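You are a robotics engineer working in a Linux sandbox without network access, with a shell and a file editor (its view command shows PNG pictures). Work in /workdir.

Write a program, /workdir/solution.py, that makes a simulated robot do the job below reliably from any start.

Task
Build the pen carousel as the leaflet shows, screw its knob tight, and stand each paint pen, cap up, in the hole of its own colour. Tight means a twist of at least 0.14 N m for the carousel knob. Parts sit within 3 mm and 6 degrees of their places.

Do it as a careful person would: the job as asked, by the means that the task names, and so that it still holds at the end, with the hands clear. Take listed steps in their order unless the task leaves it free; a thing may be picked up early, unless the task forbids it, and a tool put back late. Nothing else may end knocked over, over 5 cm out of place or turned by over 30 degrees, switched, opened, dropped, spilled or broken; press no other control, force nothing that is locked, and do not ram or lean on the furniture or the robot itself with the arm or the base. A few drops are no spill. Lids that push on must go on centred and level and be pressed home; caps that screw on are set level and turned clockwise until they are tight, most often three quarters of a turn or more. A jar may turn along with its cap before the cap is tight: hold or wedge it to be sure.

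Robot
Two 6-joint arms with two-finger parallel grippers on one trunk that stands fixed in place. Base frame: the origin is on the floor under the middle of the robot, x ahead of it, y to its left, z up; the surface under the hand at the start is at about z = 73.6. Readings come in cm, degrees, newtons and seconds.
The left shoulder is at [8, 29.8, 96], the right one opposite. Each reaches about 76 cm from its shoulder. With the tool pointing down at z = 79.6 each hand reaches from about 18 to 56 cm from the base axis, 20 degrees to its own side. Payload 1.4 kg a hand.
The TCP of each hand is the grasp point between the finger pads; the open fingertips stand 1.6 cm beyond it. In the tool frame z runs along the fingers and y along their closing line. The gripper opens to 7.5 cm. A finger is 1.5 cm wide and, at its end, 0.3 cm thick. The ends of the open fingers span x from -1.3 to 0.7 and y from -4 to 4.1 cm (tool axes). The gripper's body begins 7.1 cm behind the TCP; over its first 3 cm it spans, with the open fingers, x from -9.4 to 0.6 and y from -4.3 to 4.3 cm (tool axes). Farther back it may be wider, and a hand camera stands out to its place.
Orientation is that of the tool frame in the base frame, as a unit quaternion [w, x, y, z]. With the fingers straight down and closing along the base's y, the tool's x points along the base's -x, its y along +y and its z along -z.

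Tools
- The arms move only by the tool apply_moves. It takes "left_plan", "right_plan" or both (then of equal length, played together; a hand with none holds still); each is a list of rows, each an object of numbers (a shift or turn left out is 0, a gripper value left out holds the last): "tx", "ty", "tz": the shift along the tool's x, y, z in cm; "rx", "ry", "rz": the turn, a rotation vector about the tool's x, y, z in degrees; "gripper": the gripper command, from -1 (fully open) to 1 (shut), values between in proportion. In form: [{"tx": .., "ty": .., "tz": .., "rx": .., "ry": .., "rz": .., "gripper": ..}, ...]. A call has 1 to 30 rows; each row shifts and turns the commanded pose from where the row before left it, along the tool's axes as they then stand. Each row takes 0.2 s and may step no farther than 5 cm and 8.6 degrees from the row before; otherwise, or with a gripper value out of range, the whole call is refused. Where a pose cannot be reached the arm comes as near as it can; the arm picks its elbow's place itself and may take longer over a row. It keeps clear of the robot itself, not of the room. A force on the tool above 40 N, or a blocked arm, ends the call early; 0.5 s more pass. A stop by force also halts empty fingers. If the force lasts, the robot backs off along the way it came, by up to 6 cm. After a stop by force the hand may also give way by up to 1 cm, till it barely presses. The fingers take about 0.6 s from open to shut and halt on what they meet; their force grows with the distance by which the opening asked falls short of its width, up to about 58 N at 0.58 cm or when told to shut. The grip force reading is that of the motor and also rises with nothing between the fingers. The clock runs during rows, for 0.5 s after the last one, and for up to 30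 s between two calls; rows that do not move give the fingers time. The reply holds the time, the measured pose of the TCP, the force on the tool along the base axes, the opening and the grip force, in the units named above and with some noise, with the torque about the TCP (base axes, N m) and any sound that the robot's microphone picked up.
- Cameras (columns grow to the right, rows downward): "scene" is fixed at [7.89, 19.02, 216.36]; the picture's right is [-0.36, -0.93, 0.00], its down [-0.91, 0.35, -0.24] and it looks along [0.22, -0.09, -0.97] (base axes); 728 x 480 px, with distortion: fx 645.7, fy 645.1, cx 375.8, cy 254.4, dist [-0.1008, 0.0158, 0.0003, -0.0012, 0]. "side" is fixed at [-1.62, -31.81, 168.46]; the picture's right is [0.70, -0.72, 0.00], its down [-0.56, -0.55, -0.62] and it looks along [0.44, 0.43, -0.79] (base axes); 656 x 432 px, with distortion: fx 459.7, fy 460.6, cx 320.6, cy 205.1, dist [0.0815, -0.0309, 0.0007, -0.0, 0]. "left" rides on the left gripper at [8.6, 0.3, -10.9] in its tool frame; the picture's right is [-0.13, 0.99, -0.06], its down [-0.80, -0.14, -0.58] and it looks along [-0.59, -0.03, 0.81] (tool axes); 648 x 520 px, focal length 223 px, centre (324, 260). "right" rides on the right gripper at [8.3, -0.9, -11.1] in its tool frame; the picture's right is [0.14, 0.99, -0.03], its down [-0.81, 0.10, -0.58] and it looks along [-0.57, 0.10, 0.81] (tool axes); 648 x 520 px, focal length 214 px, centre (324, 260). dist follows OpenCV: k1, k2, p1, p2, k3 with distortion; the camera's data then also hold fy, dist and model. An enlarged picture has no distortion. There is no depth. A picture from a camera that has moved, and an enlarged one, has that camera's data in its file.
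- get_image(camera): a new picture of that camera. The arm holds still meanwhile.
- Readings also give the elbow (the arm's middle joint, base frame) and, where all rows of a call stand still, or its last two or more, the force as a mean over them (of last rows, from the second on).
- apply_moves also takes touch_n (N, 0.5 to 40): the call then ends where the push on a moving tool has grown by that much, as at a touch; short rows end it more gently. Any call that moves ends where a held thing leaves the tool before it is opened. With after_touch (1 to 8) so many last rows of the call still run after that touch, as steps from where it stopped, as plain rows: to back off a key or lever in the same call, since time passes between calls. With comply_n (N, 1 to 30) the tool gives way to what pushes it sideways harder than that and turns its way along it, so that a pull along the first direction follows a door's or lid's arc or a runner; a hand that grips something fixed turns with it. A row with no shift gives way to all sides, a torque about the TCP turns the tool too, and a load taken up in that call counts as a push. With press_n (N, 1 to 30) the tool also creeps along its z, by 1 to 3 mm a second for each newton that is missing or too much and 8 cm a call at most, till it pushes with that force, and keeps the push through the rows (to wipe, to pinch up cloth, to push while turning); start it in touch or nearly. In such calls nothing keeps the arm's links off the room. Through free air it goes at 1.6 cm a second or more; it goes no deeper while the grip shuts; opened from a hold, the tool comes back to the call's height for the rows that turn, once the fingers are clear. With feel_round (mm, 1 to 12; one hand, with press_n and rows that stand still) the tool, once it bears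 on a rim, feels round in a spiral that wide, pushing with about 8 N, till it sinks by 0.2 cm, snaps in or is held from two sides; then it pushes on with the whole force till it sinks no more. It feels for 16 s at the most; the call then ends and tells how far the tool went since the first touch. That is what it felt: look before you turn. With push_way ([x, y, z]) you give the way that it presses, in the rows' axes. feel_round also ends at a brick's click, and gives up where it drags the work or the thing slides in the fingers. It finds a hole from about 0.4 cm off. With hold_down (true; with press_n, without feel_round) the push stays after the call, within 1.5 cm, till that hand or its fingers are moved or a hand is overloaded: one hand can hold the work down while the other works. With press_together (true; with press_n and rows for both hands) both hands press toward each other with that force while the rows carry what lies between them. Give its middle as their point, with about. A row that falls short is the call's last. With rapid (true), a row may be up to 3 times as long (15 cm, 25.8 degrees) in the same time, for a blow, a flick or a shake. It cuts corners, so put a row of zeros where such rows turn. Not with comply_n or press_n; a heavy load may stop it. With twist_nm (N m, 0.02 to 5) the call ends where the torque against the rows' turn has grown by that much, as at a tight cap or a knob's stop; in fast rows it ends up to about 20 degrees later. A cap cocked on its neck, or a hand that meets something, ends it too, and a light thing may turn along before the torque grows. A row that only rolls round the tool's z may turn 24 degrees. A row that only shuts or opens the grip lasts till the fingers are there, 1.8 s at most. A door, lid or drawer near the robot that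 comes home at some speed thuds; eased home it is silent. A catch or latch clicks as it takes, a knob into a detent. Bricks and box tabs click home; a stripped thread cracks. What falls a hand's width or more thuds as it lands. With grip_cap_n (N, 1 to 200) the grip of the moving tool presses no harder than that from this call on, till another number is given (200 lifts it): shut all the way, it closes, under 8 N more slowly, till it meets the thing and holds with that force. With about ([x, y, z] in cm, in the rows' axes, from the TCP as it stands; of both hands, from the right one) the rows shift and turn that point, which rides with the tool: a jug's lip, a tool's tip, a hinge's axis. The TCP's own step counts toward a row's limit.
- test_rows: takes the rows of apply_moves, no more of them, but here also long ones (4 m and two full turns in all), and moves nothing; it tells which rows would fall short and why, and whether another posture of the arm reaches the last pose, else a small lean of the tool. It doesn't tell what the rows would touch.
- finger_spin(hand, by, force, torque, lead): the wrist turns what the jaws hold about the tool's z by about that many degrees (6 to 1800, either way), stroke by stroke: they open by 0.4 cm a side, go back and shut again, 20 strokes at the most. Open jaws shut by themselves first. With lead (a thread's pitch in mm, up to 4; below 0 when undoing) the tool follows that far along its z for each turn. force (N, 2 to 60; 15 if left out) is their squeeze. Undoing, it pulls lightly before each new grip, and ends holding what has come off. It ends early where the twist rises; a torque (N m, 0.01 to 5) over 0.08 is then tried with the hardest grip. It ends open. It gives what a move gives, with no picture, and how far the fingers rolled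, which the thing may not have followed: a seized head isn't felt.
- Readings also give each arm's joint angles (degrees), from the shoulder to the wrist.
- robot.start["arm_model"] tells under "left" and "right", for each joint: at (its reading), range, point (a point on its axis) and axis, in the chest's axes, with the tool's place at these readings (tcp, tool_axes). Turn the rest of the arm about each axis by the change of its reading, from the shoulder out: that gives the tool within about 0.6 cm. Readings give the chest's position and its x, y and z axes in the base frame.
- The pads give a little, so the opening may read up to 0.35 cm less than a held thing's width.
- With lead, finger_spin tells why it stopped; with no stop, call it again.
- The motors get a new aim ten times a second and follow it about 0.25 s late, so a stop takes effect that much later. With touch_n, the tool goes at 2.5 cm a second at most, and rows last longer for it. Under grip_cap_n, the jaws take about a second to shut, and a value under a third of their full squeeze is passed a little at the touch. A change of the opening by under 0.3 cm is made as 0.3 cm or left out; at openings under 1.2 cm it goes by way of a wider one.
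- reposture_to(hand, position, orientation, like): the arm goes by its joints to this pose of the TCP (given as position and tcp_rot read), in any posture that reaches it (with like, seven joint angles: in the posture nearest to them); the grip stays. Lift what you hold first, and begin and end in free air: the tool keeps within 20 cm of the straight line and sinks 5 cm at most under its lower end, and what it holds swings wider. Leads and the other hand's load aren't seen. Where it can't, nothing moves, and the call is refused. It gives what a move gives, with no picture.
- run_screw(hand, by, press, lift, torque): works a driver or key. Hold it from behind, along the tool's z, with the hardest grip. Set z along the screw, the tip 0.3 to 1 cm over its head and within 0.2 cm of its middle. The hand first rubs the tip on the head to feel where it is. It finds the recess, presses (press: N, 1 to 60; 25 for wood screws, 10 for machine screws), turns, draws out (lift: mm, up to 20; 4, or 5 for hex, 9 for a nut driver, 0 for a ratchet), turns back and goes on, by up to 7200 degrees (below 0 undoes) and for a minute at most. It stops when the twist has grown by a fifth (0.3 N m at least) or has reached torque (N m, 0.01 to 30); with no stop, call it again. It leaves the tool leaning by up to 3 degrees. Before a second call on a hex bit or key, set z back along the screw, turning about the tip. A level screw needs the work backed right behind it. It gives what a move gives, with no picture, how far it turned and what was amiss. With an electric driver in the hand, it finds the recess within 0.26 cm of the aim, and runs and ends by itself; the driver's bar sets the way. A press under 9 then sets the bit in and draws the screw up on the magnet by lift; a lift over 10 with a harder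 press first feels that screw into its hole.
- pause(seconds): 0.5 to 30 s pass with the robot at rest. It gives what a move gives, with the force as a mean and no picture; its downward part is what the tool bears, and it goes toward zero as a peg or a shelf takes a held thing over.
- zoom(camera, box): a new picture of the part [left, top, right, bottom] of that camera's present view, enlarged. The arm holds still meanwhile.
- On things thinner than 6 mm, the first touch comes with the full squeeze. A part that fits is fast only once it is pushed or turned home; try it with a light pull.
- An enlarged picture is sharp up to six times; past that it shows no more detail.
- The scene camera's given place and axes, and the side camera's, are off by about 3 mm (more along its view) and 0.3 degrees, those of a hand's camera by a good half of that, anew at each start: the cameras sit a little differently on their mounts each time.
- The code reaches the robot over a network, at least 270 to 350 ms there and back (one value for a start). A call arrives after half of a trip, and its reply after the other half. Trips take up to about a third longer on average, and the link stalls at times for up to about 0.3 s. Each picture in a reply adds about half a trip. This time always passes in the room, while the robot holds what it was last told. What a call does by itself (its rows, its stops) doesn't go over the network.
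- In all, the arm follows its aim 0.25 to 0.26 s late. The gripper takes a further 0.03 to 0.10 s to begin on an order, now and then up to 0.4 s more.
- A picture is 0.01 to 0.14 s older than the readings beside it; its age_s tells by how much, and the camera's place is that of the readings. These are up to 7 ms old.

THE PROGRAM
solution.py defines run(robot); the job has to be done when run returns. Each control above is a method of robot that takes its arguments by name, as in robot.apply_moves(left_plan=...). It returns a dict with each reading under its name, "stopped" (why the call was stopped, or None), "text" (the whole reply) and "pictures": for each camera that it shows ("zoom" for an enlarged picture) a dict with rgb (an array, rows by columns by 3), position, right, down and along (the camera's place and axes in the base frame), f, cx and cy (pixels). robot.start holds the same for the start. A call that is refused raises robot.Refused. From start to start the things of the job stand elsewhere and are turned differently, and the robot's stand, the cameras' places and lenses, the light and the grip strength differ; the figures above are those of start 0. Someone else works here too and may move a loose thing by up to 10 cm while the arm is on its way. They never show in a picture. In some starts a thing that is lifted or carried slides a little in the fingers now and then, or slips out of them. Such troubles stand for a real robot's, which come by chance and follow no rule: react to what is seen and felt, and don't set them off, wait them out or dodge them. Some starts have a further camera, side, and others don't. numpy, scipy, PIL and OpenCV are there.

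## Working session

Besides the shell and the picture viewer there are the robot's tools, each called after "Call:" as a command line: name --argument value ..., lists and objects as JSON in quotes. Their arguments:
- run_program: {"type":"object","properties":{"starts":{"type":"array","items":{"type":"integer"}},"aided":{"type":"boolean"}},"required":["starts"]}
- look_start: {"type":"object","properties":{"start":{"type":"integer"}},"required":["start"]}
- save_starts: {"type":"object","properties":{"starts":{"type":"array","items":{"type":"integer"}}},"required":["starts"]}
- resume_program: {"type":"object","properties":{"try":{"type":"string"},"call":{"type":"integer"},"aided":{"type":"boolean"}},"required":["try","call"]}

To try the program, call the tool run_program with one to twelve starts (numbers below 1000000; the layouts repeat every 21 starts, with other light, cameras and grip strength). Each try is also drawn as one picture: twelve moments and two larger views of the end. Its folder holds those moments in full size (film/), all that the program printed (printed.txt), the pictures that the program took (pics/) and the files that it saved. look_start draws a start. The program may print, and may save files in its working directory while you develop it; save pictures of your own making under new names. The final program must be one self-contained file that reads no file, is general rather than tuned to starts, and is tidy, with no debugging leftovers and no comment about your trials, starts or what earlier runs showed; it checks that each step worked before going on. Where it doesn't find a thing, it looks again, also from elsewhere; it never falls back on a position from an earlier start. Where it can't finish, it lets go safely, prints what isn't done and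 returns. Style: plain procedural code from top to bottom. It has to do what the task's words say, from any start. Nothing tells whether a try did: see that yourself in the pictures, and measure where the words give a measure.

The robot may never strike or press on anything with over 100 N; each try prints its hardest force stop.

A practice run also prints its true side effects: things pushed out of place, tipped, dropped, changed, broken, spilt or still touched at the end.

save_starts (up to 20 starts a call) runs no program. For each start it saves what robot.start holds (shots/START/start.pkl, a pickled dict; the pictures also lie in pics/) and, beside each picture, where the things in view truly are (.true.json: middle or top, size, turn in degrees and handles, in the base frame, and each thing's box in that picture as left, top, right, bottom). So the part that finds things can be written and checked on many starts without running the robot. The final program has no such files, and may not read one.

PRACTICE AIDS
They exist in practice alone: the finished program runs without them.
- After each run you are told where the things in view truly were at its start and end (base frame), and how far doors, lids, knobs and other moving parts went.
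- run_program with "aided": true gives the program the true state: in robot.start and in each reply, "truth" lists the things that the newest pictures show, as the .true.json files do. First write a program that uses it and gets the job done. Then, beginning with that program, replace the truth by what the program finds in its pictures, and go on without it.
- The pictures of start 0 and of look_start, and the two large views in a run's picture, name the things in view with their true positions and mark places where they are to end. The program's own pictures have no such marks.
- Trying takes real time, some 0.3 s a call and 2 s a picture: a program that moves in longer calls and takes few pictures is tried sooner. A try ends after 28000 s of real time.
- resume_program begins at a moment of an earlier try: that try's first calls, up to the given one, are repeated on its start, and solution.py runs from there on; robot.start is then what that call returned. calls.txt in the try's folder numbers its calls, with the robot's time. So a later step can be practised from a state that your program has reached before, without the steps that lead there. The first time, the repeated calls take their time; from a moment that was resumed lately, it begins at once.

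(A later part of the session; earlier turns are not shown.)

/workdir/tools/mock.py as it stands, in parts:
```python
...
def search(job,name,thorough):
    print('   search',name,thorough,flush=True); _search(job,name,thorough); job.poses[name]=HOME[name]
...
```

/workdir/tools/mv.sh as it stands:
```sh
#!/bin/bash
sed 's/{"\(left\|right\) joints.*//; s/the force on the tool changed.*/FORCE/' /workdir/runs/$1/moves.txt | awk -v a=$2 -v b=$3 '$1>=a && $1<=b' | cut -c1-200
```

```bash
cd /workdir; cat src/80_handle.py
```

```text
# ---------------------------------------------------------------- picking up and putting down

def rise(job, hand, height, step=2.0):
    glide(job, hand, [raised(job, hand, aim_of(job, hand), height)], step)


def let_go(job, hand, wider=0.9):
    set_fingers(job, hand, gap(job, hand) + wider)
    rise(job, hand, 5)


def reach_down(job, hand, tool):
    """Brings the open fingers down round a thing; tells whether nothing was in their way."""
    for height in (2, 4):
        glide(job, hand, [lifted(tool, 2.4)], 1.0, touch_n=6)
        if sink_to(job, hand, tool, 0.1) < 0.5:
            return True
        rise(job, hand, height)
    return False


def pick_up(job, hold):
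    """Takes a close look at a thing, grips it and lifts it a little; tells whether the hand then holds it."""
    hand, name, planned = hold.hand, hold.name, hold.tool @ hold.grip
    opening = min(width_of(job, name) + np.clip(hold.room + 0.4, 0.8, 2), WIDE_OPEN)
    if not (park(job, OTHER[hand]) and travel(job, hand, raised(job, hand, hold.tool, 8.5), opening)):
        park(job, hand)
        return False
    guess = spun_like(planned, job.poses.pop(name))
    views = [close_view(job, hand, name, guess)]
    glide(job, hand, [lifted(hold.tool, 3.3)], 1.5)
    views.append(close_view(job, hand, name, guess))
    tilt, spin = (0.7, 4 * (name == "colour wheel")) if guess[2, 2] > 0.998 else (5, 5)
    pose = sighted(job, name, [guess], views, [0.35, 0.35, 0.2, tilt, tilt, spin, 0])
    if pose is None:
        return False
    tool = spun_like(pose, planned) @ inv(hold.grip)
    if not reach_down(job, hand, tool):
        if job.setbacks % 2 == 0:
            job.poses[name] = pose
        return False
    hold.grip = inv(tool_now(job, hand)) @ pose
    set_fingers(job, hand, 0, grip_cap_n=GRIP_FORCE)
    if abs(gap(job, hand) + 0.1 - width_of(job, name)) > 0.45:
        let_go(job, hand)
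        return False
    rise(job, hand, 4, 0.8)
    return holding(job, hold)


def measure_grip(job, load, view):
    """Sees, in the load's views and this one, how it sits in the fingers: about as thought, or else slid or swung."""
    back = inv(tool_now(job, load.hand))
    load.views.append(altered(view, pose=back @ view.pose, hands=[(np.eye(4), gap(job, load.hand) + 0.6)],
                              screens=[(shape, back @ pose) for shape, pose in screens_for(job, load.name)]))
    shape, fits, to_beat = altered(SHAPES[load.name], pivot=apply(inv(load.grip), [0, 0, 1.1])[2] / job.scale), [], 0
    for slide, side, pivot in ((0.2, 0.15, 0.8), (0.5, 0.03, 0.4), (0.1, 0.03, 10), (0.5, 0.03, 5)):
        guess, spin = fits[0].pose if fits else load.grip, side * (20 if load.name == "colour wheel" else 5)
        fits.append(locate(shape, [guess], job.scale, load.views, [slide, side, slide, spin, pivot, spin, 0]))
        if fits[-1].found.max() > 0.22 and fits[-1].length > to_beat:
            load.grip, to_beat = fits[-1].pose, 1.1 * fits[-1].length


def foot_miss(job, load, tool):
    """The way from where the foot of a load is to where a tool pose would have it."""
    return ((tool - tool_now(job, load.hand)) @ load.grip)[:3, 3]


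def lower(job, load, tool):
    """Lowers the tool to a pose, wiggling its load in where it catches; tells whether it got there."""
    hand, catches, stride = load.hand, 0, 0.9
    for step in range(16):
        miss, caught = foot_miss(job, load, tool), held_up(job, hand)
        if not holding(job, load):
            break
        if -miss[2] < 0.25 + 0.02 * step + 0.3 * bool(caught):
            return True
        if catches > 4 or norm(miss[:2]) > 0.8:
            break
        if caught:
            catches, stride = catches + 1, 0.9
            spiral = (0.3 + 0.1 * catches) * np.sin(np.linspace(0, np.pi, 25))[:, None] * heading(45.0 * np.arange(25))
            send(job, hand, shift(spiral - 0.6 * UP) @ read_pose(job.reply, hand))
        else:
            glide(job, hand, [shift(max(miss[2], -stride) * job.base[:3, 2]) @ aim_of(job, hand)], 0.4, touch_n=5)
            stride *= 2
    return False


def carry_over(job, load, site):
    """Carries a thing to above a site and sees how it sits by then; gives the hold for setting it down, or None."""
    for _ in range(3):
        hold = best_holds(job, load.hand, load.name, site, load.grip[None])[0]
        if hold.cost == np.inf or not travel(job, load.hand, lifted(hold.tool, site.clear), load=load):
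            return None
        load.views = []
        measure_grip(job, load, close_view(job, load.hand, load.name, tool_now(job, load.hand) @ load.grip))
        if norm((load.grip - hold.grip)[:3, 3]) < 0.8 and angle_between(load.grip[:3, 2], hold.grip[:3, 2]) < 6:
            break
    return hold


def aim_at(job, load, site):
    """Takes a close look at a thing just above its holder; gives the site's pose as it appears from there."""
    middle = middle_of(job, load.name, site.pose) + site.entry * UP
    view = look_at(job, load.hand, middle, size_of(job, load.name) + 2.5)
    measure_grip(job, load, view)
    target = site.pose
    if site.holder == "colour wheel":
        wheel = job.poses[site.holder]
        seen = sighted(job, site.holder, wheel @ turn("z", [0, -6, 6]), [view], [0.1, 0.1, 0.05, 0, 0, 1.6, 0])
        if seen is not None:
            target, site.pose = seen @ inv(wheel) @ site.pose, note_wheel(job, seen) @ site.pose
    return target


def ease_in(job, load, tool):
    """Sinks to a pose in tiny steps, steering the foot of the load; gives up before it drags what it may land on."""
    most_lag = above_command(job, load.hand) + 0.6
    for _ in range(10):
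        miss = foot_miss(job, load, tool)
        if -miss[2] < 0.1 or job.reply["stopped"] or norm(miss[:2]) > 0.45 or above_command(job, load.hand) > most_lag:
            break
        nudge(job, load.hand, np.r_[np.clip(0.5 * miss[:2], -0.08, 0.08), -0.25])
    return -miss[2] < 0.2


def set_in(job, load, site, nearer):
    """Brings a held thing into a site, aiming that much nearer to the shoulder; tells whether it got there."""
    hand, hold = load.hand, carry_over(job, load, site)
    if hold is None:
        return False
    target = hold.tool @ hold.grip

    def tool_above(height):
        return shift(height * job.base[:3, 2]) @ spun_like(target, tool_now(job, hand) @ load.grip) @ inv(load.grip)

    if not glide(job, hand, [tool_above(site.clear - 0.3), tool_above(site.entry + 1.6)], 1.0, touch_n=6):
        return False
    if site.holder == "colour wheel":
        sink_to(job, hand, tool_above(site.entry + 0.7), 0.2, load.grip[:3, 3])
    if site.holder:
        target = shift(nearer * heading(bearing_of(shoulder(hand) - target[:3, 3]))) @ aim_at(job, load, site)
    if site.holder == "colour wheel":
        sink_to(job, hand, tool_above(site.entry + 0.25), 0.08, load.grip[:3, 3])
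        if not ease_in(job, load, tool_above(site.entry - 0.7)):
            return False
    else:
        sink_to(job, hand, tool_above(site.entry + 0.45), 0.09 if site.holder else 0.3, load.grip[:3, 3])
    return lower(job, load, tool_above(hold.early + 0.05))


def release(job, load, site):
    """Lets go of a thing at a site, and sees where it then is."""
    hand, name = load.hand, load.name
    if name == "knob" and site.holder:
        start_thread(job, hand)
    released = tool_now(job, hand) @ load.grip
    guesses = [spun_like(site.pose, released), released]
    wider, slide, spin = (0.9, 0.08, 0) if site.holder else (2.0, 0.4, 5)
    let_go(job, hand, wider)
    for _ in range(2):
        view = close_view(job, hand, name, guesses[0])
        pose = sighted(job, name, guesses, [view], [slide, slide, 0.25, 1, 1, 6 if name == "colour wheel" else spin, 0])
        if pose is not None:
            job.poses[name] = pose
            break
        rise(job, hand, 4)


def put_down(job, load, site):
    """Sets a thing down at a site or, failing that, at a spare one or on whatever lies below it."""
    hand, name = load.hand, load.name
    # The soft arm yields away from its shoulder when the load touches, so the near side of a hole is the safer one.
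    for attempt, nearer in enumerate([0.08, 0.15, 0.4, -0.2, 0.6] + [0.08] * 4):
        if attempt > 4:
            site = min(spare_sites(job, name, attempt > 6), default=site,
                       key=lambda spare: best_holds(job, hand, name, spare, load.grip[None])[0].cost + RANDOM.uniform())
        if set_in(job, load, site, nearer):
            return release(job, load, site)
        if not holding(job, load):
            break
        rise(job, hand, 2)
    else:
        nudge(job, hand, (job.mat_z - tool_now(job, hand)[2, 3]) * UP, touch_n=5)
    let_go(job, hand)


def arrived(job, name, site):
    """Whether a thing sits at a site, as far as the arms' errors let one tell; the knob may be a turn lower."""
    pose = job.poses[name]
    x, y, z = apply(inv(site.pose), pose[:3, 3])
    centred = np.hypot(x, y) < min(SHAPES[name].radius + 0.6, 2)
    return centred and -1.4 < z < 0.85 and angle_between(pose[:3, 2], site.pose[:3, 2]) < 6


def pen_in_the_way(job, name):
    """The pen next to a small part, if the wheel is there to hold it for a while."""
    away = {pen: norm((job.poses[pen] - job.poses[name])[:2, 3]) for pen in PENS if pen in job.poses}
    if name not in PENS + LARGE and "colour wheel" in job.poses and min(away.values(), default=np.inf) < 15:
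        return min(away, key=away.get)


def bring(job, name, sites_of):
    """Puts a thing at one of the sites that a function lists for it; tells whether it was seen there in the end."""
    searches, aside = 0, []
    for job.setbacks in range(14):
        if name not in job.poses:
            if searches > 3:
                break
            search(job, name, searches > 0 or name in PENS)
            searches += 1
            continue
        goals = sites_of(job, name)
        for goal in goals:
            if arrived(job, name, goal):
                job.poses[name] = spun_like(goal.pose, job.poses[name])
                for pen in aside:
                    bring(job, pen, rack_sites)
                return True
        hold, site = plan_move(job, name, goals)
        if hold is None:
            pen = pen_in_the_way(job, name)
            if pen and bring(job, pen, wheel_sites):
                aside.append(pen)
            else:
                del job.poses[name]
        elif pick_up(job, hold):
            searches = 0
            motion = follow_wheel(job) if site.holder == "colour wheel" else None
            if motion is not None:
                site = site_at(job, name, motion @ site.pose, site.holder, site.entry, site.slack)
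            put_down(job, hold, site)
    return False
```

```bash
cd /workdir; cat src/70_plan.py
```

```text
# ---------------------------------------------------------------- planning

LEANS, SPINS = np.arange(-130, 131, 5.0), turn("z", np.arange(180, -180, -10.0))


def width_of(job, name):
    return job.scale * HOLDS[name][0]


def obstacles(job, without=None):
    """Balls (x, y, z, radius) that fill the things on the table and the space under them."""
    tops = [(apply(rack, job.scale * (grid(np.linspace(-7.6, 7.6, 20), np.linspace(-4.9, 4.9, 13)) + RACK_TOP * UP)), 0)
            for rack in job.racks]
    for name, pose in things(job, without):
        for _, radius, bottom, top in job.scale * SHAPES[name].tubes:
            if radius < 0.7:
                tops.append((apply(pose, np.outer(np.linspace(bottom + 0.3, top - 0.3, 16), UP)), radius))
            for ring in np.arange(radius, 0.7, -2):
                circle = ring * heading(np.arange(0, 360, (30 if ring == radius else 110) / ring))
                tops.append((apply(pose, [circle + top * UP, circle + bottom * UP]), 0))
    balls = np.vstack([np.insert(points.reshape(-1, 3), 3, radius, 1) for points, radius in tops])
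    balls = (balls - np.outer(np.arange(18), [0, 0, 1, 0])[:, None]).reshape(-1, 4)
    balls = balls[np.argsort(-balls[:, 2])][:np.sum(balls[:, 2] > job.mat_z - 1)]
    return np.float32(balls[np.unique((balls / [0.3, 0.3, 1, 0.3]).round() @ [1, 1e3, 1e6, 1e9], return_index=True)[1]])


def clearance(job, tools, opening, balls, load=None):
    """How far the gripper and its load stay from the balls at each pose, counted up to 3 cm."""
    least = np.full(len(tools), 3.0)
    for first in range(0, len(tools), 100):
        local = apply_all(np.float32(inv(tools[first:first + 100])), balls[:, :3])
        which, ball = np.nonzero((abs(local[..., 1]) < 9) & (abs(local[..., 0]) < 14) & (abs(local[..., 2] + 9) < 14))
        np.minimum.at(least, first + which, gripper_distance(local[which, ball], opening) - balls[ball, 3])
    if load:
        shape, local = SHAPES[load.name], apply_all(inv(tools @ load.grip), balls[:, :3]) / job.scale
        outside = np.max([norm(local[..., :2]) - shape.radius, local[..., 2] - shape.height, -local[..., 2]], 0)
        least = np.minimum(least, (job.scale * outside - balls[:, 3]).min(1))
    return least


def headroom(job, tools, opening):
    """For each pose, how high the gripper stays above mat and table, and how far it strays behind or beside the mat."""
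    corners, doubt = apply_all(tools, gripper_corners(opening)), 0.05 * np.maximum(-gripper_corners(opening)[:, 2], 0)
    x, y, z = np.moveaxis(apply(inv(job.base), corners), -1, 0)
    behind, left, ahead, right = job.mat_edges
    beside = np.maximum(y - left, -y - right)
    over_table = np.max([beside, x - behind, -x - ahead], 0) > 0.15
    astray = np.maximum(x - behind - 0.4 * z, np.minimum(beside - 4, corners[..., 0] - 36))
    return (z + MAT_THICKNESS * over_table - doubt).min(-1), np.maximum(astray.max(-1), 0)


def strain(job, hand, tools, margin=1.0):
    """How awkward tool poses are for an arm; infinite where it cannot take them."""
    readings = reading_for(job, hand, tools)
    joints, room = arm_joints(hand, readings), joint_room(hand, readings)
    cost = (joints[..., 4] / 40) ** 2 + (joints[..., 5] / 80) ** 2 + np.maximum(12 - room, 0) / 5
    fine = (room > 3 * margin) & (trunk_room(readings) > 0.9 * margin) & (SIDE[hand] * joints[..., 0] > 5 * margin - 92)
    return np.where(fine, cost, np.inf)


def raised(job, hand, tool, height):
    """A pose lifted by as much of that height as the arm reaches."""
    column = lifted(tool, np.linspace(0, max(height, 0), 16))
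    return column[np.cumprod(np.isfinite(strain(job, hand, column[1:], 0.3))).sum()]


def route(job, hand, start, goal, opening, load):
    """The poses of a way up from the start, across and down to the goal that keeps clear of all things; or None."""
    balls, best, most_room = obstacles(job, load and load.name), None, 0.4
    bottoms = [min(apply(pose, gripper_corners(opening))[:, 2].min(), (pose @ load.grip)[2, 3] if load else np.inf)
               for pose in (start, goal)]
    for pull in (0, 7, 14, 21):
        for level in job.mat_z + 2.5 + job.scale * np.array([3, 7, 14, SPINDLE_TOP, 16.8, 20]):
            ends = [raised(job, hand, pose, level - bottom) for pose, bottom in zip((start, goal), bottoms)]
            across = joint_path(job, hand, *ends)
            inward = unit((shoulder(hand) - across[:, :3, 3]) * [1, 1, 0]) + 0.3 * UP
            across = shift(pull * inward * np.sin(np.linspace(0, np.pi, len(across)))[:, None]) @ across
            if np.isfinite(strain(job, hand, across[1:], 0.2)).all():
                across = in_steps([across[0], *across], 3)
                height, astray = headroom(job, across, opening)
                gaps = clearance(job, across, opening, balls, load)
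                gaps[0] += load is None  # an empty hand may set off from close by a thing
                room = min(gaps.min(), height.min(), 2) - 0.1 * (astray.max() - astray[[0, -1]].max())
                if room > most_room:
                    best, most_room = [across[0], *across, across[-1], goal], room
                if room > 1.9:
                    return best
    return best


def grips_for(job, name, x=-0.15, z=0.9, higher=0.0):
    """The poses of a thing in the tool, one for each lean, with its axis through the point (x, 0, z)."""
    lean = np.radians(LEANS)
    tips = np.max([(corner - x) * np.sin(lean) for corner in (-0.9, 0.6)], 0) + (1.45 - z) * np.cos(lean)
    return inv(tool_pose(np.outer(job.scale * HOLDS[name][1] + higher + tips, UP), 0, LEANS) @ shift([-x, 0, -z]))


def site_at(job, name, pose, holder=None, entry=0.0, slack=0.0):
    """A place for a thing. It slides onto or into its holder for `entry` cm, and may be let go `slack` cm early."""
    balls = obstacles(job, name)
    away = norm(balls[:, :2] - middle_of(job, name, pose)[:2])
    top = balls[away < job.scale * SHAPES[name].radius + 6, 2].max(initial=0)
    return SimpleNamespace(pose=pose, holder=holder, entry=entry, slack=slack, clear=max(top + 2.5 - pose[2, 3], 3),
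                           balls=balls[away < 30])


def best_holds(job, hand, name, site, grips):
    """For each grip the best side from which to hold a thing at a site: cost, tool pose, early release and room."""
    either_way = name in REVERSIBLE and not upright(site.pose)
    poses = np.vstack([pose @ SPINS for pose in [site.pose, reversed_pose(job, name, site.pose)][:1 + either_way]])
    tools, opening = poses @ inv(grips)[:, None], width_of(job, name) + 0.8
    above = np.full(tools.shape[:2], np.inf)
    in_reach = (tools[..., 2, 2] < -0.1) & (joint_room(hand, tools) > -8)
    above[in_reach] = strain(job, hand, lifted(tools[in_reach], max(site.clear, 5)))
    above += ((np.degrees(np.arccos(-0.999 * tools[..., 2, 2])) - (50 if name in PENS else 35)) / 35) ** 2
    table = np.zeros(above.shape + (3,)) + [np.inf, 0, 0]
    for early in np.arange(0, site.slack + 0.1, 0.6):
        left = (above / 2 + 0.5 * early < table[..., 0].min(1, keepdims=True)) & (table[..., 2] < 1)
        trial = lifted(tools[left], early)
        room, (height, astray) = clearance(job, trial, opening, site.balls), headroom(job, trial, opening)
        if name in REVERSIBLE and off_mat(job, middle_of(job, name, site.pose)) > 0.5:
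            tips = gripper_corners(opening)[gripper_corners(opening)[:, 2] > 0]
            room = np.minimum(room, np.maximum(off_mat(job, apply_all(trial, tips)).min(-1), 0.1))
        cost = (above[left] + strain(job, hand, trial)) / 2 + 0.5 * early
        cost += 8 * np.maximum(1 - room, 0) ** 2 + 0.3 * astray
        cost += np.where((room > 0.05) & (height > -0.15), 10 * np.maximum(0.1 - height, 0), np.inf)
        table[left] = np.where((cost < table[left][:, 0])[:, None], np.c_[cost, 0 * room + early, room], table[left])
    best = np.arange(len(grips)), table[..., 0].argmin(1)
    return [SimpleNamespace(name=name, hand=hand, grip=grip, tool=tool, cost=cost, early=early, room=room)
            for grip, tool, (cost, early, room) in zip(grips, tools[best], table[best])]


def wheel_hole(job, name, index):
    """A hole of the wheel, as a site for a pen."""
    wheel, depth = job.poses["colour wheel"], hole_depth(job)
    pose = wheel @ shift(job.scale * HOLES[index] - depth * UP)
    return site_at(job, name, pose, "colour wheel", depth, max(depth - 2.7, 0))


def home_sites(job, name):
    """Where a part or pen belongs; for the knob, where its thread begins."""
    if name in PENS:
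        return [wheel_hole(job, name, PENS.index(name))]
    seat = THREAD_START if name == "knob" else SEATS[name]
    pose = job.base @ shift(job.scale * seat * UP)
    return [site_at(job, name, pose, "base", job.scale * (SPINDLE_TOP - seat), np.clip(12 - seat, 0, 6))]


def vacant(job, name, sites):
    feet = [job.poses[pen][:3, 3] for pen in PENS if pen != name and pen in job.poses]
    return [site for site in sites if all(norm(site.pose[:3, 3] - foot) > 1.5 for foot in feet)]


def wheel_sites(job, name):
    return vacant(job, name, [wheel_hole(job, name, index) for index in range(len(HOLES))])


def rack_sites(job, name):
    depth = job.scale * (RACK_TOP - RACK_HOLES[0, 2])
    poses = [rack @ shift(hole) for rack in job.racks for hole in job.scale * RACK_HOLES]
    return vacant(job, name, [site_at(job, name, pose, "rack", depth) for pose in poses])


def spare_sites(job, name, lying):
    """Places where a thing can be set down for a while: standing and, if asked for, lying any way round."""
    balls, room = obstacles(job, name), size_of(job, name) + 2
    spots = [shift(spot - job.base[:3, 3]) @ job.base for spot in mat_grid(job, 7, -room).reshape(-1, 3)
             if norm(balls[:, :2] - spot[:2]).min() > room and spot[0] < job.base[0, 3] + room]
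    sites = [site_at(job, name, spot) for spot in spots]
    if name in PENS:
        sites += rack_sites(job, name) + wheel_sites(job, name)
    on_side = turn("y", 90) @ shift(-job.scale * np.array([SHAPES[name].radius, 0, SHAPES[name].height / 2]))
    if spots and lying:
        sites += [site_at(job, name, RANDOM.choice(spots) @ spin @ on_side) for spin in SPINS]
    return sites


def plan_move(job, name, goals):
    """The best hand, grip and side for taking a thing to one of the goals or, failing that, to a spare site first."""
    moves, spares, source = [], None, site_at(job, name, job.poses[name])
    spare_height = min(job.scale * (SHAPES[name].height - HOLDS[name][1]), 1.5)
    styles = [(0, {}), (2, dict(x=0.15, z=1.15)), (2, dict(x=-0.4, z=1.15)), (3, dict(higher=spare_height / 2))]
    if name in PENS and not upright(source.pose):
        styles += [(1, dict(higher=-5)), (2, dict(higher=-9.5))]

    def holds_at(site, style):
        holds = [hold for hand in SIDE for hold in best_holds(job, hand, name, site, grips_for(job, name, **style))]
        return holds, np.array([hold.cost for hold in holds])

    def putting_at(site, style):
        """The costs of setting down. A pen is steadier in a hole, but only some leans let the camera see it go in."""
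        risks = 12 * (abs(LEANS - 35) > 35) if site.holder else 2 * upright(site.pose) + 0 * LEANS
        return holds_at(site, style)[1] + np.tile(risks, 2) * (name in PENS)

    usual = np.min([putting_at(goal, {}) for goal in goals], 0)
    for extra, style in styles:
        holds, taking = holds_at(source, style)
        taking += extra + RANDOM.uniform(0, job.setbacks, len(taking))
        options = [(taking + putting_at(goal, style), goal) for goal in goals]
        if min(costs.min() for costs, _ in options) > taking.min() + usual.min() + 7:
            spares = spares or [(np.min(holds_at(site, {})[1] + usual) + 5, site)
                                for site in spare_sites(job, name, not upright(source.pose))]
            options += [(taking + putting_at(site, style) + onward, site) for onward, site in spares if onward < np.inf]
        moves += [(costs.min(), holds[costs.argmin()], site) for costs, site in options]
        cost, hold, site = min(moves, key=lambda move: move[0])
        if cost < 7 + extra:
            break
    return (hold, site) if cost < np.inf else (None, None)
```

```bash
cd /workdir/tools; export OPENBLAS_NUM_THREADS=1; cat sv2.py | head -40; ./mv.sh 028_start87 136 150 | cut -c1-220; cat ../src/55_parts.py
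```

```text
# usage: sv2.py cols scale RUN:i,j,k ...
from off import *
ims=[]
for a in sys.argv[3:]:
    r,ii=a.split(':'); V=views_of(r)
    for i in ii.split(','):
        im=cv2.resize(B(V[int(i)]),(648,520)); cv2.putText(im,f'{r[-2:]}:{i}',(5,40),0,1.3,(0,0,255),3); ims.append(cv2.resize(im,None,fx=float(sys.argv[2]),fy=float(sys.argv[2]),interpolation=cv2.INTER_AREA))
c=int(sys.argv[1]); ims+=[0*ims[0]]*(-len(ims)%c)
cv2.imwrite('/workdir/v/a.png',np.vstack([np.hstack(ims[i:i+c]) for i in range(0,len(ims),c)]))
136 l 3  [9.28, 53.6, 101.92] lag [ 1.48  0.48 -0.33] F [-0.06, -0.07, -0.07] M [-0.01, 0.0, -0.03] gap 3.81 0.2   
137 r 30  [41.38, -31.3, 102.34] lag [-32.61 -22.81  -0.04] F [-0.5, 0.0, 0.0] M [-0.02, 0.02, 0.01] gap 3.02 0.1   
138 r 15  [52.51, -21.14, 84.51] lag [-10.85 -10.37  17.89] F [0.3, 0.0, 0.2] M [-0.01, 0.04, 0.01] gap 3.02 0.0   
140 r 4  [52.41, -21.06, 79.45] lag [ 0.07 -0.54  4.85] F [0.6, -0.3, 0.3] M [-0.05, -0.03, -0.02] gap 3.02 0.0   
142 r 1 {'touch_n': 6} [52.14, -21.04, 78.5] lag [ 0.31 -0.46  0.62] F [-0.3, 0.0, 0.8] M [-0.01, 0.01, 0.01] gap 3.02 0.0   
143 r 5 {'touch_n': 6} [52.93, -21.66, 76.86] lag [-0.52  0.08  1.46] F [-0.3, -0.3, 1.3] M [0.0, -0.01, -0.02] gap 3.02 0.3 [ 0.51 -0.08  0.94]  
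144 r 2 {'touch_n': 6} [52.68, -21.68, 76.25] lag [-0.05 -0.33  0.  ] F [0.2, 0.3, 2.3] M [-0.02, -0.06, -0.04] gap 3.02 0.1 [0.23 0.09 0.33]  
145 r 1 {'touch_n': 6} [52.79, -21.64, 76.21] lag [-0.55 -0.46 -0.71] F [-0.2, 0.7, 0.6] M [0.01, 0.0, -0.01] gap 3.02 0.1 [0.35 0.08 0.29]  
146 r 2 {'grip_cap_n': 20} [52.68, -21.99, 75.9] lag [-0.63 -0.14 -0.67] F [-0.13, -0.59, 1.03] M [0.01, 0.02, -0.04] gap 0.41 22.9   
147 r 2  [52.48, -21.89, 75.79] lag [-0.43 -0.24 -0.56] F [0.03, -0.16, 0.55] M [0.01, -0.04, 0.03] gap 1.32 0.0   
148 r 3  [51.91, -21.87, 79.99] lag [ 0.14 -0.26 -4.76] F [-0.1, -0.7, -0.4] M [-0.02, -0.05, 0.04] gap 1.32 0.1   
149 r 30  [17.46, -38.63, 106.66] lag [ 34.6   16.5  -26.44] F [-0.2, -0.4, -0.6] M [0.0, -0.03, 0.02] gap 1.32 0.1   
150 r 15  [8.84, -53.73, 102.01] lag [ 8.51 14.64  4.82] F [-0.02, 0.84, -0.58] M [-0.02, -0.03, 0.01] gap 1.32 0.0   


# ---------------------------------------------------------------- the parts, at their nominal size

COLOURS = ["red", "orange", "yellow", "green", "teal", "blue", "purple", "pink", "brown", "black", "grey", "white"]
PENS = [colour + " pen" for colour in COLOURS]
HOLES = 5.78 * heading(-30.0 * np.arange(12)) + 1.4 * UP
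RACK_HOLES = np.array([(x, y, 0.35) for x in (-5, 0, 5) for y in (-2.5, 2.5)])
BORE, PITCH, MAT_THICKNESS = 0.55, 0.1, 1.15
SPINDLE_TOP, THREAD_START, PEN_SEAT, RACK_TOP = 15.4, 15.1, 3.2, 3.0

# The leaflet's order, and how high above the mat each part comes to rest.
SEATS = {"thrust bearing": 1.6, "pen tray": 2.6, "short spacer": 4.8, "colour wheel": 6.4, "long spacer": 9.2,
         "nib dish": 11.8, "brass collar": 13.4, "knob": 14.4}
LARGE = ["base", "pen tray", "colour wheel"]
REVERSIBLE = ["thrust bearing", "short spacer", "long spacer", "brass collar"]


def ring_shape(radius, height):
    rims = [(radius - 0.02, 0.025), (radius - 0.02, height - 0.02), (BORE + 0.1, 0), (BORE + 0.1, height)]
    return make_shape([(BORE, radius - 0.005, 0, height)], rims)


SHAPES = {
    "base": make_shape([(0, 5.47, 0.2, 0.8), (0, 0.5, 1.6, 14.3), (0, 0.29, 14.3, SPINDLE_TOP)],
                       [(5.47, 0.2), (5.47, 0.8), (0.2, SPINDLE_TOP)]),
    "thrust bearing": make_shape([(BORE, 1.5, 0, 0.35), (BORE, 1.4, 0, 1.0), (BORE, 1.5, 0.65, 1.0)],
                                 [(1.5, 0), (1.5, 0.35), (1.5, 0.65), (1.5, 1.0), (0.63, 0), (0.63, 1.0)]),
    "pen tray": make_shape([(BORE, 7.22, 0, 0.6), (6.82, 7.22, 0.6, 1.0), (BORE, 1.4, 0.6, 2.2)],
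                           [(7.14, 0.1), (7.14, 1.0), (6.82, 1.0), (6.82, 0.6), (1.4, 0.6), (1.38, 2.17), (0.53, 2.1)]),
    "short spacer": ring_shape(1.0, 1.6),
    "colour wheel": make_shape([(BORE, 7.3, 0, 1.4), (BORE, 1.4, 1.4, 2.8)],
                               [(7.3, 0), (7.3, 1.33), (2.4, 1.4), (1.4, 1.4), (1.38, 2.77), (0.53, 2.68)],
                               [(*hole, radius) for hole in HOLES for radius in (0.85, 1.27)]),
    "long spacer": ring_shape(1.0, 2.6),
    "nib dish": make_shape([(BORE, 1.8, 0, 0.18), (BORE, 2.55, 0.62, 0.8), (BORE, 1, 0.7, 1.6), (2.42, 2.7, 0.75, 1.6)],
                           [(0.65, 0), (1.8, 0), (2.7, 0.8), (2.7, 1.6), (2.42, 1.6), (1.0, 1.6), (0.65, 1.6)]),
    "brass collar": ring_shape(0.9, 1.0),
    "knob": make_shape([(0, 1.0, 0, 0.6), (0, 1.48, 0.6, 1.9), (0, 1.2, 1.9, 2.2)],
                       [(0.98, 0), (1.45, 0.6), (1.46, 1.9), (1.2, 2.2)]),
    **dict.fromkeys(PENS, make_shape([(0, 0.606, 0, 13.5)], [(0.59, 0), (0.606, 9.5), (0.606, 12.3), (0.56, 13.5)])),
}

# The colours of the parts against the grey mat, as logarithms: brightness, red over blue, green over both.
TINTS = {"thrust bearing": (0.2, 0, -0.05), "pen tray": (0.15, 0.45, 0.05), "short spacer": (-0.85, 0, -0.05),
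         "colour wheel": (0.15, 0.45, 0.05), "long spacer": (-0.85, 0, -0.05), "nib dish": (0.2, 0.05, -0.05),
         "brass collar": (-0.35, 1.0, 0.25), "knob": (-0.85, 0, -0.05)}
PEN_TINTS = np.array([(-0.38, 1.02, -0.45), (-0.17, 1.04, -0.02), (-0.12, 1.23, 0.47), (-0.44, 0.03, 0.5),
                      (-0.24, -0.89, 0.37), (-0.42, -0.94, -0.18), (-0.25, -0.35, -0.49), (0.18, 0.15, -0.36),
                      (-0.51, 0.38, -0.06), (-0.83, -0.02, -0.04), (-0.01, -0.04, -0.04), (0.42, -0.02, -0.03)])
TINTS.update(zip(PENS, PEN_TINTS))
TOP_LIGHT = np.array([0.28, 0, 0])  # how much brighter a pen is when it lies
BAND_TINT = np.array([0.27, -0.03, -0.03])

# Points along a pen; the last four lie on either side of its band's ends.
PEN_SPOTS = np.outer([0.3, 1, 2, 3.5, 5, 6.5, 8, 9.1, 9.9, 11.9, 12.8], UP)

# Where things are held: their width between the pads, and how high above their bottom the fingers end.
HOLDS = {"thrust bearing": (3.0, 0.18), "pen tray": (2.8, 0.85), "short spacer": (2.0, 0.28),
         "colour wheel": (2.8, 1.62), "long spacer": (2.0, 0.9), "nib dish": (5.4, 0.5), "brass collar": (1.8, 0.18),
         "knob": (2.9, 0.7), **dict.fromkeys(PENS, (1.2, 11.3))}
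```

```bash
cd /workdir/tools; export OPENBLAS_NUM_THREADS=1; python3 sv2.py 3 0.6 028_start87:51,52,53,105,106,107 ; ./mv.sh 028_start87 232 247 | cut -c1-220
```

```text
232 r 29  [8.82, -54.0, 102.47] lag [30.27 43.86 -3.01] F [-0.3, -0.8, 0.0] M [-0.04, -0.01, 0.0] gap 7.45 0.0   
233 r 30  [51.43, -26.74, 87.57] lag [-42.76 -27.38  14.73] F [-3.2, 0.1, 0.1] M [0.01, -0.02, -0.04] gap 2.97 0.2   
234 r 5  [53.39, -22.78, 83.75] lag [-1.69 -4.27  3.64] F [-0.3, -0.3, 2.1] M [-0.06, 0.05, 0.03] gap 2.97 0.1   
236 r 4  [53.42, -22.74, 78.58] lag [-0.02 -0.33  4.82] F [0.7, 0.3, 1.1] M [0.0, 0.03, -0.01] gap 2.97 0.0   
238 r 1 {'touch_n': 6} [53.14, -22.7, 77.55] lag [ 0.22 -0.19  0.65] F [-1.0, -0.4, -0.8] M [-0.01, 0.02, -0.02] gap 2.97 0.0   
239 r 5 {'touch_n': 6} [53.59, -22.83, 75.93] lag [-0.21 -0.17  1.42] F [-1.2, 0.2, 2.5] M [-0.03, 0.08, 0.01] gap 2.97 0.6 [0.21 0.16 0.98]  
240 r 2 {'touch_n': 6} [53.64, -22.85, 75.9] lag [-0.07 -0.38 -0.63] F [-0.9, -1.3, 3.1] M [0.03, 0.06, 0.0] gap 2.97 1.0 [0.23 0.34 0.95]  
241 r 1  [53.24, -22.86, 76.0] lag [ 0.19 -0.66 -1.52] F [-1.7, 1.2, -0.4] M [0.0, 0.02, 0.01] gap 2.97 0.0   
242 r 1 {'touch_n': 6} [53.48, -22.77, 77.12] lag [-0.05 -0.75 -0.64] F [0.7, -0.6, -0.6] M [0.0, 0.01, -0.01] gap 2.97 0.0   
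243 r 4 {'touch_n': 6} [53.37, -22.75, 75.95] lag [ 0.02 -0.28  1.4 ] F [0.5, 0.1, 0.7] M [-0.04, 0.04, 0.02] gap 2.97 0.1 [-0.01  0.25  1.  ]  
244 r 2 {'touch_n': 6} [53.43, -22.82, 75.91] lag [-0.12 -0.39 -0.3 ] F [-2.2, -0.3, 3.9] M [-0.02, 0.08, 0.07] gap 2.97 0.3 [0.05 0.18 0.96]  
245 r 2  [53.06, -22.83, 78.48] lag [ 0.26 -0.58 -3.67] F [0.4, 0.4, -0.3] M [0.02, 0.0, 0.0] gap 2.97 0.0   
246 r 30  [15.91, -52.75, 101.33] lag [ 37.42  29.35 -22.52] F [0.5, -1.0, 1.0] M [0.0, 0.0, 0.02] gap 2.97 0.1   
247 r 7  [8.77, -53.83, 102.26] lag [ 7.07  0.81 -0.7 ] F [0.23, 0.31, -0.07] M [-0.05, 0.01, 0.04] gap 2.97 0.1   
```

View /workdir/v/a.png

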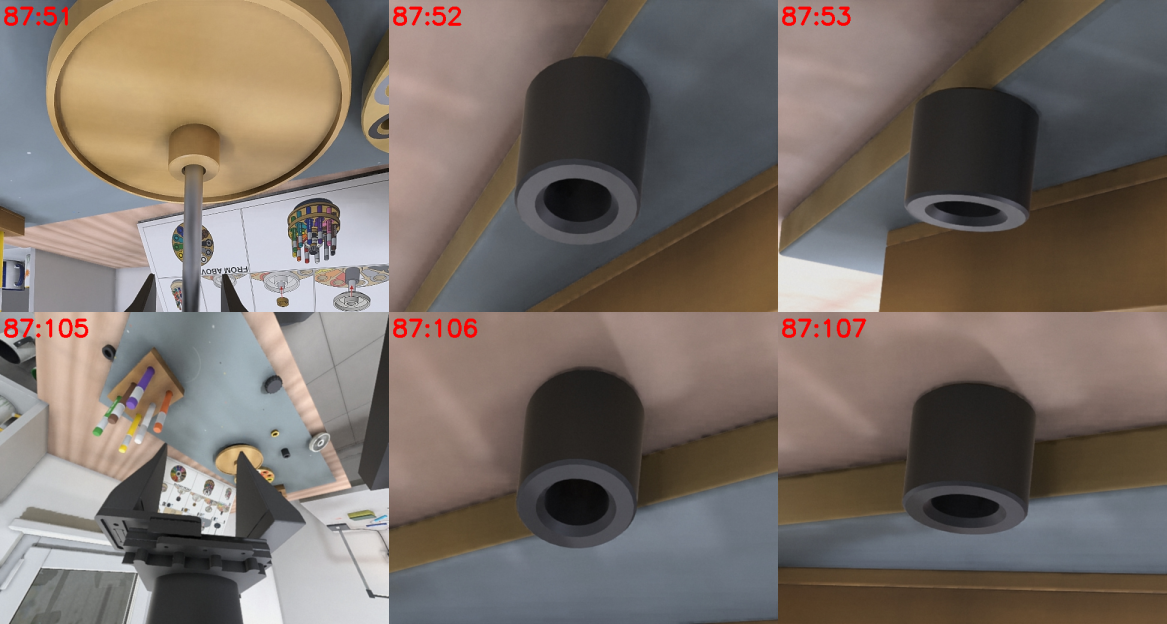

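```bash
cd /workdir; ls runs/028_start87 runs/028_start87/film; cat src/20_motion.py src/25_gripper.py
```

```text
runs/028_start87:
calls.txt
cps.pkl
film
film.png
hang.txt
lenses.pkl
log.txt
moves.txt
pics
printed.txt
solution.py
views.pkl

runs/028_start87/film:
00_0s.png
01_24s.png
02_51s.png
03_88s.png
04_118s.png
05_187s.png
06_243s.png
07_304s.png
08_381s.png
09_534s.png
10_674s.png
11_822s.png


# ---------------------------------------------------------------- moving

ROW_GRAIN = np.array([100, 100, 100, 10, 10, 10])  # steps to a cm or degree; the robot rounds finer rows off


def read_pose(reply, hand):
    w, *axis = reply[hand + "_tcp_rot"]
    angle = 2 * np.degrees(np.arctan2(norm(axis), w))
    return to_pose(np.r_[reply[hand + "_position"], unit(np.array(axis)) * angle])


def take_readings(job, reply):
    job.reply = reply
    for hand in SIDE:
        joints = arm_joints(hand, read_pose(reply, hand))
        job.play[hand] = np.clip(job.play[hand] + 10 * (joints[0] - job.joints.get(hand, joints)[0]), -1, 1)
        job.joints[hand] = joints


def gap(job, hand):
    return job.reply[hand + "_finger_gap"]


def tool_now(job, hand):
    return true_pose(hand, job.errors[hand], job.joints[hand], job.play[hand])


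def tool_error(job, hand, reading):
    """How the tool truly sits against a pose that the arm reads."""
    joints = np.maximum(arm_joints(hand, reading), JOINT_LOW)
    return inv(arm_pose(hand, joints)) @ true_pose(hand, job.errors[hand], joints, job.play[hand])


def reading_for(job, hand, pose):
    """The pose that the arm reads when its tool truly is at this one."""
    reading = pose
    for _ in range(4):
        reading = pose @ inv(tool_error(job, hand, reading))
    return reading


def aim_of(job, hand):
    """The true pose that the tool has last been sent to."""
    return job.command[hand] @ tool_error(job, hand, job.command[hand])


def in_steps(poses, step):
    """The way through some poses, without the first, in straight steps of at most that length."""
    steps = []
    for start, end in zip(poses, poses[1:]):
        change = to_six(inv(start) @ end)
        count = int(max(norm(change[:3]) / step, norm(change[3:]) / min(8, 6 * step))) + 1
        steps += [start @ to_pose(change * (i + 1) / count) for i in range(count)]
    return np.array(steps)


def command_after_stop(reply, hand, line):
    """The commanded pose after a move that ended early: the measured one, or the nearest one on the move's line."""
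    reached = read_pose(reply, hand)
    if "now the measured one" in reply["text"]:
        return reached
    poses = in_steps([line[0], *line], 0.1)
    return poses[norm(norm((poses - reached) * [10, 10, 10, 1])).argmin()]


def send(job, hand, readings, opening=None, **options):
    """Runs a hand through a list of commanded poses; tells whether it got to the end."""
    for first in range(0, len(readings), 30):
        rows, line = [], [job.command[hand]]
        for pose in readings[first:first + 30]:
            change = np.round(to_six(inv(line[-1]) @ pose) * ROW_GRAIN) / ROW_GRAIN
            line.append(line[-1] @ to_pose(change))
            rows.append(dict(zip(("tx", "ty", "tz", "rx", "ry", "rz"), change.tolist())))
            if opening is not None:
                rows[-1]["gripper"] = float(np.clip(1 - 2 * opening / WIDE_OPEN, -1, 1))
        try:
            take_readings(job, job.robot.apply_moves(**{hand + "_plan": rows}, **options))
        except job.robot.Refused:
            return False
        ended_early = job.reply["stopped"] or "out of reach" in job.reply["text"]
        job.command[hand] = command_after_stop(job.reply, hand, line) if ended_early else line[-1]
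        if norm(job.command[hand][:3, 3] - job.reply[hand + "_position"]) > 3:
            job.command[hand], ended_early = read_pose(job.reply, hand), True
        if ended_early:
            return False
    return True


def joint_path(job, hand, start, end):
    """Poses along the way between two on which all joints turn evenly."""
    a, b = arm_joints(hand, reading_for(job, hand, np.array([start, end])))
    strides = np.diff(arm_pose(hand, np.linspace(a, b, 9)), axis=0)
    count = int(8 * max(norm(strides[:, :3, 3]).max() / 2.7, norm(strides[:, :3, :3]).max() / 0.11)) + 2
    return true_pose(hand, job.errors[hand], np.linspace(a, b, count), job.play[hand])


def glide(job, hand, poses, step=3.0, **options):
    """Moves the tool in straight lines through true poses; tells whether it got to the end."""
    return send(job, hand, in_steps([job.command[hand], *reading_for(job, hand, np.array(poses))], step), **options)


def nudge(job, hand, way, step=0.5, **options):
    """Shifts the commanded pose along the base's axes."""
    return send(job, hand, in_steps([job.command[hand], shift(way) @ job.command[hand]], step), **options)


def above_command(job, hand):
    return job.reply[hand + "_position"][2] - job.command[hand][2, 3]


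def held_up(job, hand):
    """Whether the tool stays farther above its command than the joints' friction explains."""
    return job.reply["stopped"] or above_command(job, hand) > 0.95


def sink_to(job, hand, pose, near, point=(0, 0, 0)):
    """Sinks in ever shorter steps, making up for the joints' lag, till a point of the tool is that near to its place.

    Going down all the time keeps the friction in the joints the same. Gives the height that is left over.
    """
    for attempt in range(10):
        miss = apply(pose, point) - apply(tool_now(job, hand), point)
        deflected = attempt and norm(miss[:2]) > 0.85
        if deflected or held_up(job, hand) or max(norm(miss[:2]), -miss[2] / 1.5) < near * (1 + attempt / 6):
            break
        nudge(job, hand, np.clip(0.8 * miss, [-0.6, -0.6, -2.5], [0.6, 0.6, 0]), touch_n=6)
    return -miss[2]


def set_fingers(job, hand, opening, **options):
    send(job, hand, [job.command[hand]] * 2, opening, **options)


# ---------------------------------------------------------------- the gripper's shape

def convex(corners):
    hull = ConvexHull(corners)
    return SimpleNamespace(corners=hull.points, faces=np.unique(hull.equations.round(4), axis=0))


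def block(xs, ys, zs):
    return convex([(x, y, z) for x in xs for y in ys for z in zs])


def finger_piece(*cuts):
    """A piece of a finger between two cuts (z, least x, thickness), with y counted from its pad."""
    return convex([(x, y, z) for z, back, thick in cuts for x in (back, 0.6) for y in (0, thick)])


FINGER = [finger_piece((1.5, -0.9, 0.3), (-1.5, -3.6, 0.85)), finger_piece((-1.5, -3.6, 0.85), (-5.5, -9.4, 2.6)),
          finger_piece((-5.5, -10, 2.6), (-7.1, -10, 2.6))]
HAND_BODY = [block((-9.6, 0.7), (-4.3, 4.3), (-10.5, -6.3)), block((-7.4, -1.4), (-3, 3), (-20, -10)),
             block((-2, 10.5), (-2.1, 2.1), (-14.1, -10.5))]


def gripper_corners(opening):
    finger = np.vstack([piece.corners for piece in FINGER]) + [0, opening / 2, 0]
    return np.vstack([finger, finger * [1, -1, 1]] + [piece.corners for piece in HAND_BODY])


def trunk_room(readings):
    """How far the hand, and its camera's line of sight to the fingertips, stay from the trunk and shoulders."""
    balls = np.array([(x, side * y, z, radius) for side in (1, -1) for x, y, z, radius in
                      [(9.3, 0.3, -12.3, 1.8), (-0.4, 3.4, 0.1, 2.5), (-6.6, 2.6, -7.0, 5.3), (-0.7, 4.7, -5.2, 2.9),
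                       (7.0, 0, -8.7, 0.4), (5.5, 0, -6.6, 0.4), (4.0, 0, -4.5, 0.4), (2.5, 0, -2.4, 0.4)]])
    x, y, z = np.moveaxis(apply_all(readings, balls[:, :3]), -1, 0)
    trunk = norm(np.maximum(np.stack([x - 15.5, abs(y) - 42.2, abs(z - 81.25) - 4.05], -1), 0))
    shoulders = norm(np.stack([x - 5.7, abs(y) - 30, np.maximum(abs(z - 90.25) - 4.95, 0)], -1)) - 6
    return (np.minimum(trunk, shoulders) - balls[:, 3]).min(-1)


def gripper_distance(points, opening):
    """How far points, given in the tool's axes, lie outside the gripper."""
    mirrored = np.stack([points[..., 0], np.abs(points[..., 1]) - opening / 2, points[..., 2]], -1)
    return np.min([(p @ piece.faces[:, :3].T + piece.faces[:, 3]).max(-1)
                   for p, pieces in ((mirrored, FINGER), (points, HAND_BODY)) for piece in pieces], 0)


def behind_hands(hands, eye, points):
    """Which points a gripper hides from the eye; hands are pairs of a tool pose and an opening."""
    hidden = np.zeros(len(points), bool)
    for tool, opening in hands:
        frames = [(shift([0, -opening / 2, 0]) @ np.diag([1, side, 1, 1]) @ inv(tool), FINGER) for side in (1, -1)]
        for frame, pieces in frames + [(inv(tool), HAND_BODY[:2])]:
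            start, way = apply(frame, points), (eye - points) @ frame[:3, :3].T
            for piece in pieces:
                rate = way @ piece.faces[:, :3].T + 1e-12
                crossing = (0.12 - start @ piece.faces[:, :3].T - piece.faces[:, 3]) / rate
                hidden |= np.where(rate < 0, crossing, 0).max(1) < np.where(rate > 0, crossing, 1).min(1)
    return hidden
```

```bash
cd /workdir; cat > tools/t80.py <<'E'
import re,sys,glob,numpy as np
rows=[]
for f in sorted(glob.glob('/workdir/runs/02[3478]_*/moves.txt')):
    L=open(f).read().splitlines()
    k=0
    for i,l in enumerate(L):
        if 'grip_cap_n' in l and "': 20" in l:
            seq=[];j=i-1
            while 'touch_n' in L[j]:
                seq.append(np.array(eval(re.search(r"\} (\[[^\]]*\])",L[j]).group(1)))); j-=1
            if len(seq)<2: continue
            seq=np.array(seq[::-1]); d=seq-seq[-1]
            rows.append((f.split('/')[-2],k,L[i].split()[0],[(round(float(np.hypot(*x[:2])),2),round(float(x[2]),2)) for x in d[:-1]])); k+=1
worst=np.array([max([a for a,h in r[3][1:]],default=0) for r in rows]); first=np.array([r[3][0][0] for r in rows])
print(len(rows),np.percentile(worst,[50,75,90,95,99,100]),np.percentile(first,[50,75,90,95,99,100]), np.mean([len(r[3]) for r in rows]))
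small=np.array([r[1]<8 for r in rows])
print(small.sum(),np.percentile(worst[small],[50,75,90,95,99,100]),np.percentile(first[small],[50,75,90,95,99,100]))
for i in np.argsort(-worst*small)[:14]: print(rows[i])
print()
for r in rows:
    n=int(r[0].split('start')[1])%21
    if r[1]==2 and n in (3,5,7,13,17,11): print(n,r)
E
python3 tools/t80.py
```

```text
835 [0.13   0.19   0.27   0.32   0.3966 0.52  ] [0.22  0.33  0.43  0.533 0.75  0.95 ] 2.2670658682634732
331 [0.11  0.17  0.23  0.29  0.381 0.49 ] [0.2   0.285 0.4   0.48  0.726 0.88 ]
('023_start78', 4, '185', [(0.48, 2.47), (0.49, 1.19), (0.41, 0.82)])
('027_start94', 0, '84', [(0.45, 2.54), (0.45, 0.6), (0.43, 0.07), (0.12, 0.02)])
('028_start89', 1, '119', [(0.56, 2.78), (0.4, 0.77), (0.33, 0.01)])
('023_start78', 5, '207', [(0.28, 2.29), (0.39, 0.63)])
('027_start102', 5, '206', [(0.18, 2.65), (0.36, 0.55), (0.22, 0.02), (0.11, -0.01)])
('028_start89', 6, '237', [(0.67, 2.53), (0.35, 0.6), (0.08, 0.26)])
('024_start81', 5, '195', [(0.28, 2.51), (0.34, 0.66), (0.3, 0.24)])
('028_start115', 4, '174', [(0.15, 2.27), (0.33, 0.49), (0.13, 0.2)])
('023_start75', 6, '225', [(0.27, 2.53), (0.33, 0.66), (0.12, 0.22)])
('027_start95', 5, '213', [(0.43, 2.88), (0.33, 0.8), (0.29, 0.2), (0.22, 0.13)])
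('028_start123', 2, '132', [(0.02, 2.47), (0.32, 0.52), (0.32, 0.21), (0.03, 0.01)])
('027_start94', 4, '180', [(0.4, 2.82), (0.32, 0.55), (0.26, 0.16), (0.31, -0.06)])
('028_start87', 1, '115', [(0.62, 2.36), (0.32, 0.49), (0.27, 0.14)])
('023_start75', 7, '249', [(0.53, 2.85), (0.31, 0.51), (0.03, 0.05)])

3 ('023_start66', 2, '128', [(0.17, 2.67), (0.03, 0.36)])
7 ('023_start70', 2, '229', [(0.17, 2.2), (0.18, 0.32), (0.11, 0.07), (0.05, 0.02)])
11 ('023_start74', 2, '119', [(0.12, 2.61), (0.1, 0.55)])
13 ('023_start76', 2, '217', [(0.5, 2.17), (0.2, 0.37), (0.09, 0.18), (0.07, 0.15), (0.06, 0.14), (0.01, 0.05)])
17 ('023_start80', 2, '126', [(0.3, 2.41), (0.12, 0.39), (0.06, 0.29), (0.11, 0.11), (0.02, 0.02)])
5 ('024_start68', 2, '147', [(0.26, 2.25), (0.11, 0.57), (0.06, -0.06)])
13 ('024_start97', 2, '124', [(0.24, 2.35), (0.16, 0.58), (0.09, 0.28), (0.04, 0.23), (0.09, 0.11), (0.04, 0.09), (0.03, 0.02)])
13 ('027_start118', 2, '138', [(0.47, 2.71), (0.16, 0.53), (0.1, 0.32), (0.04, 0.2), (0.08, 0.05), (0.04, 0.03), (0.03, 0.02), (0.03, 0.01)])
7 ('027_start91', 2, '135', [(0.29, 1.83), (0.09, 0.54), (0.1, 0.03), (0.07, 0.01)])
11 ('027_start95', 2, '131', [(0.64, 2.63), (0.23, 0.6)])
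17 ('028_start101', 2, '132', [(0.31, 2.58), (0.13, 0.4), (0.12, 0.17)])
3 ('028_start87', 2, '146', [(0.88, 2.29), (0.14, 0.65), (0.12, 0.04)])
5 ('028_start89', 2, '144', [(0.03, 2.71), (0.1, 0.43)])
```

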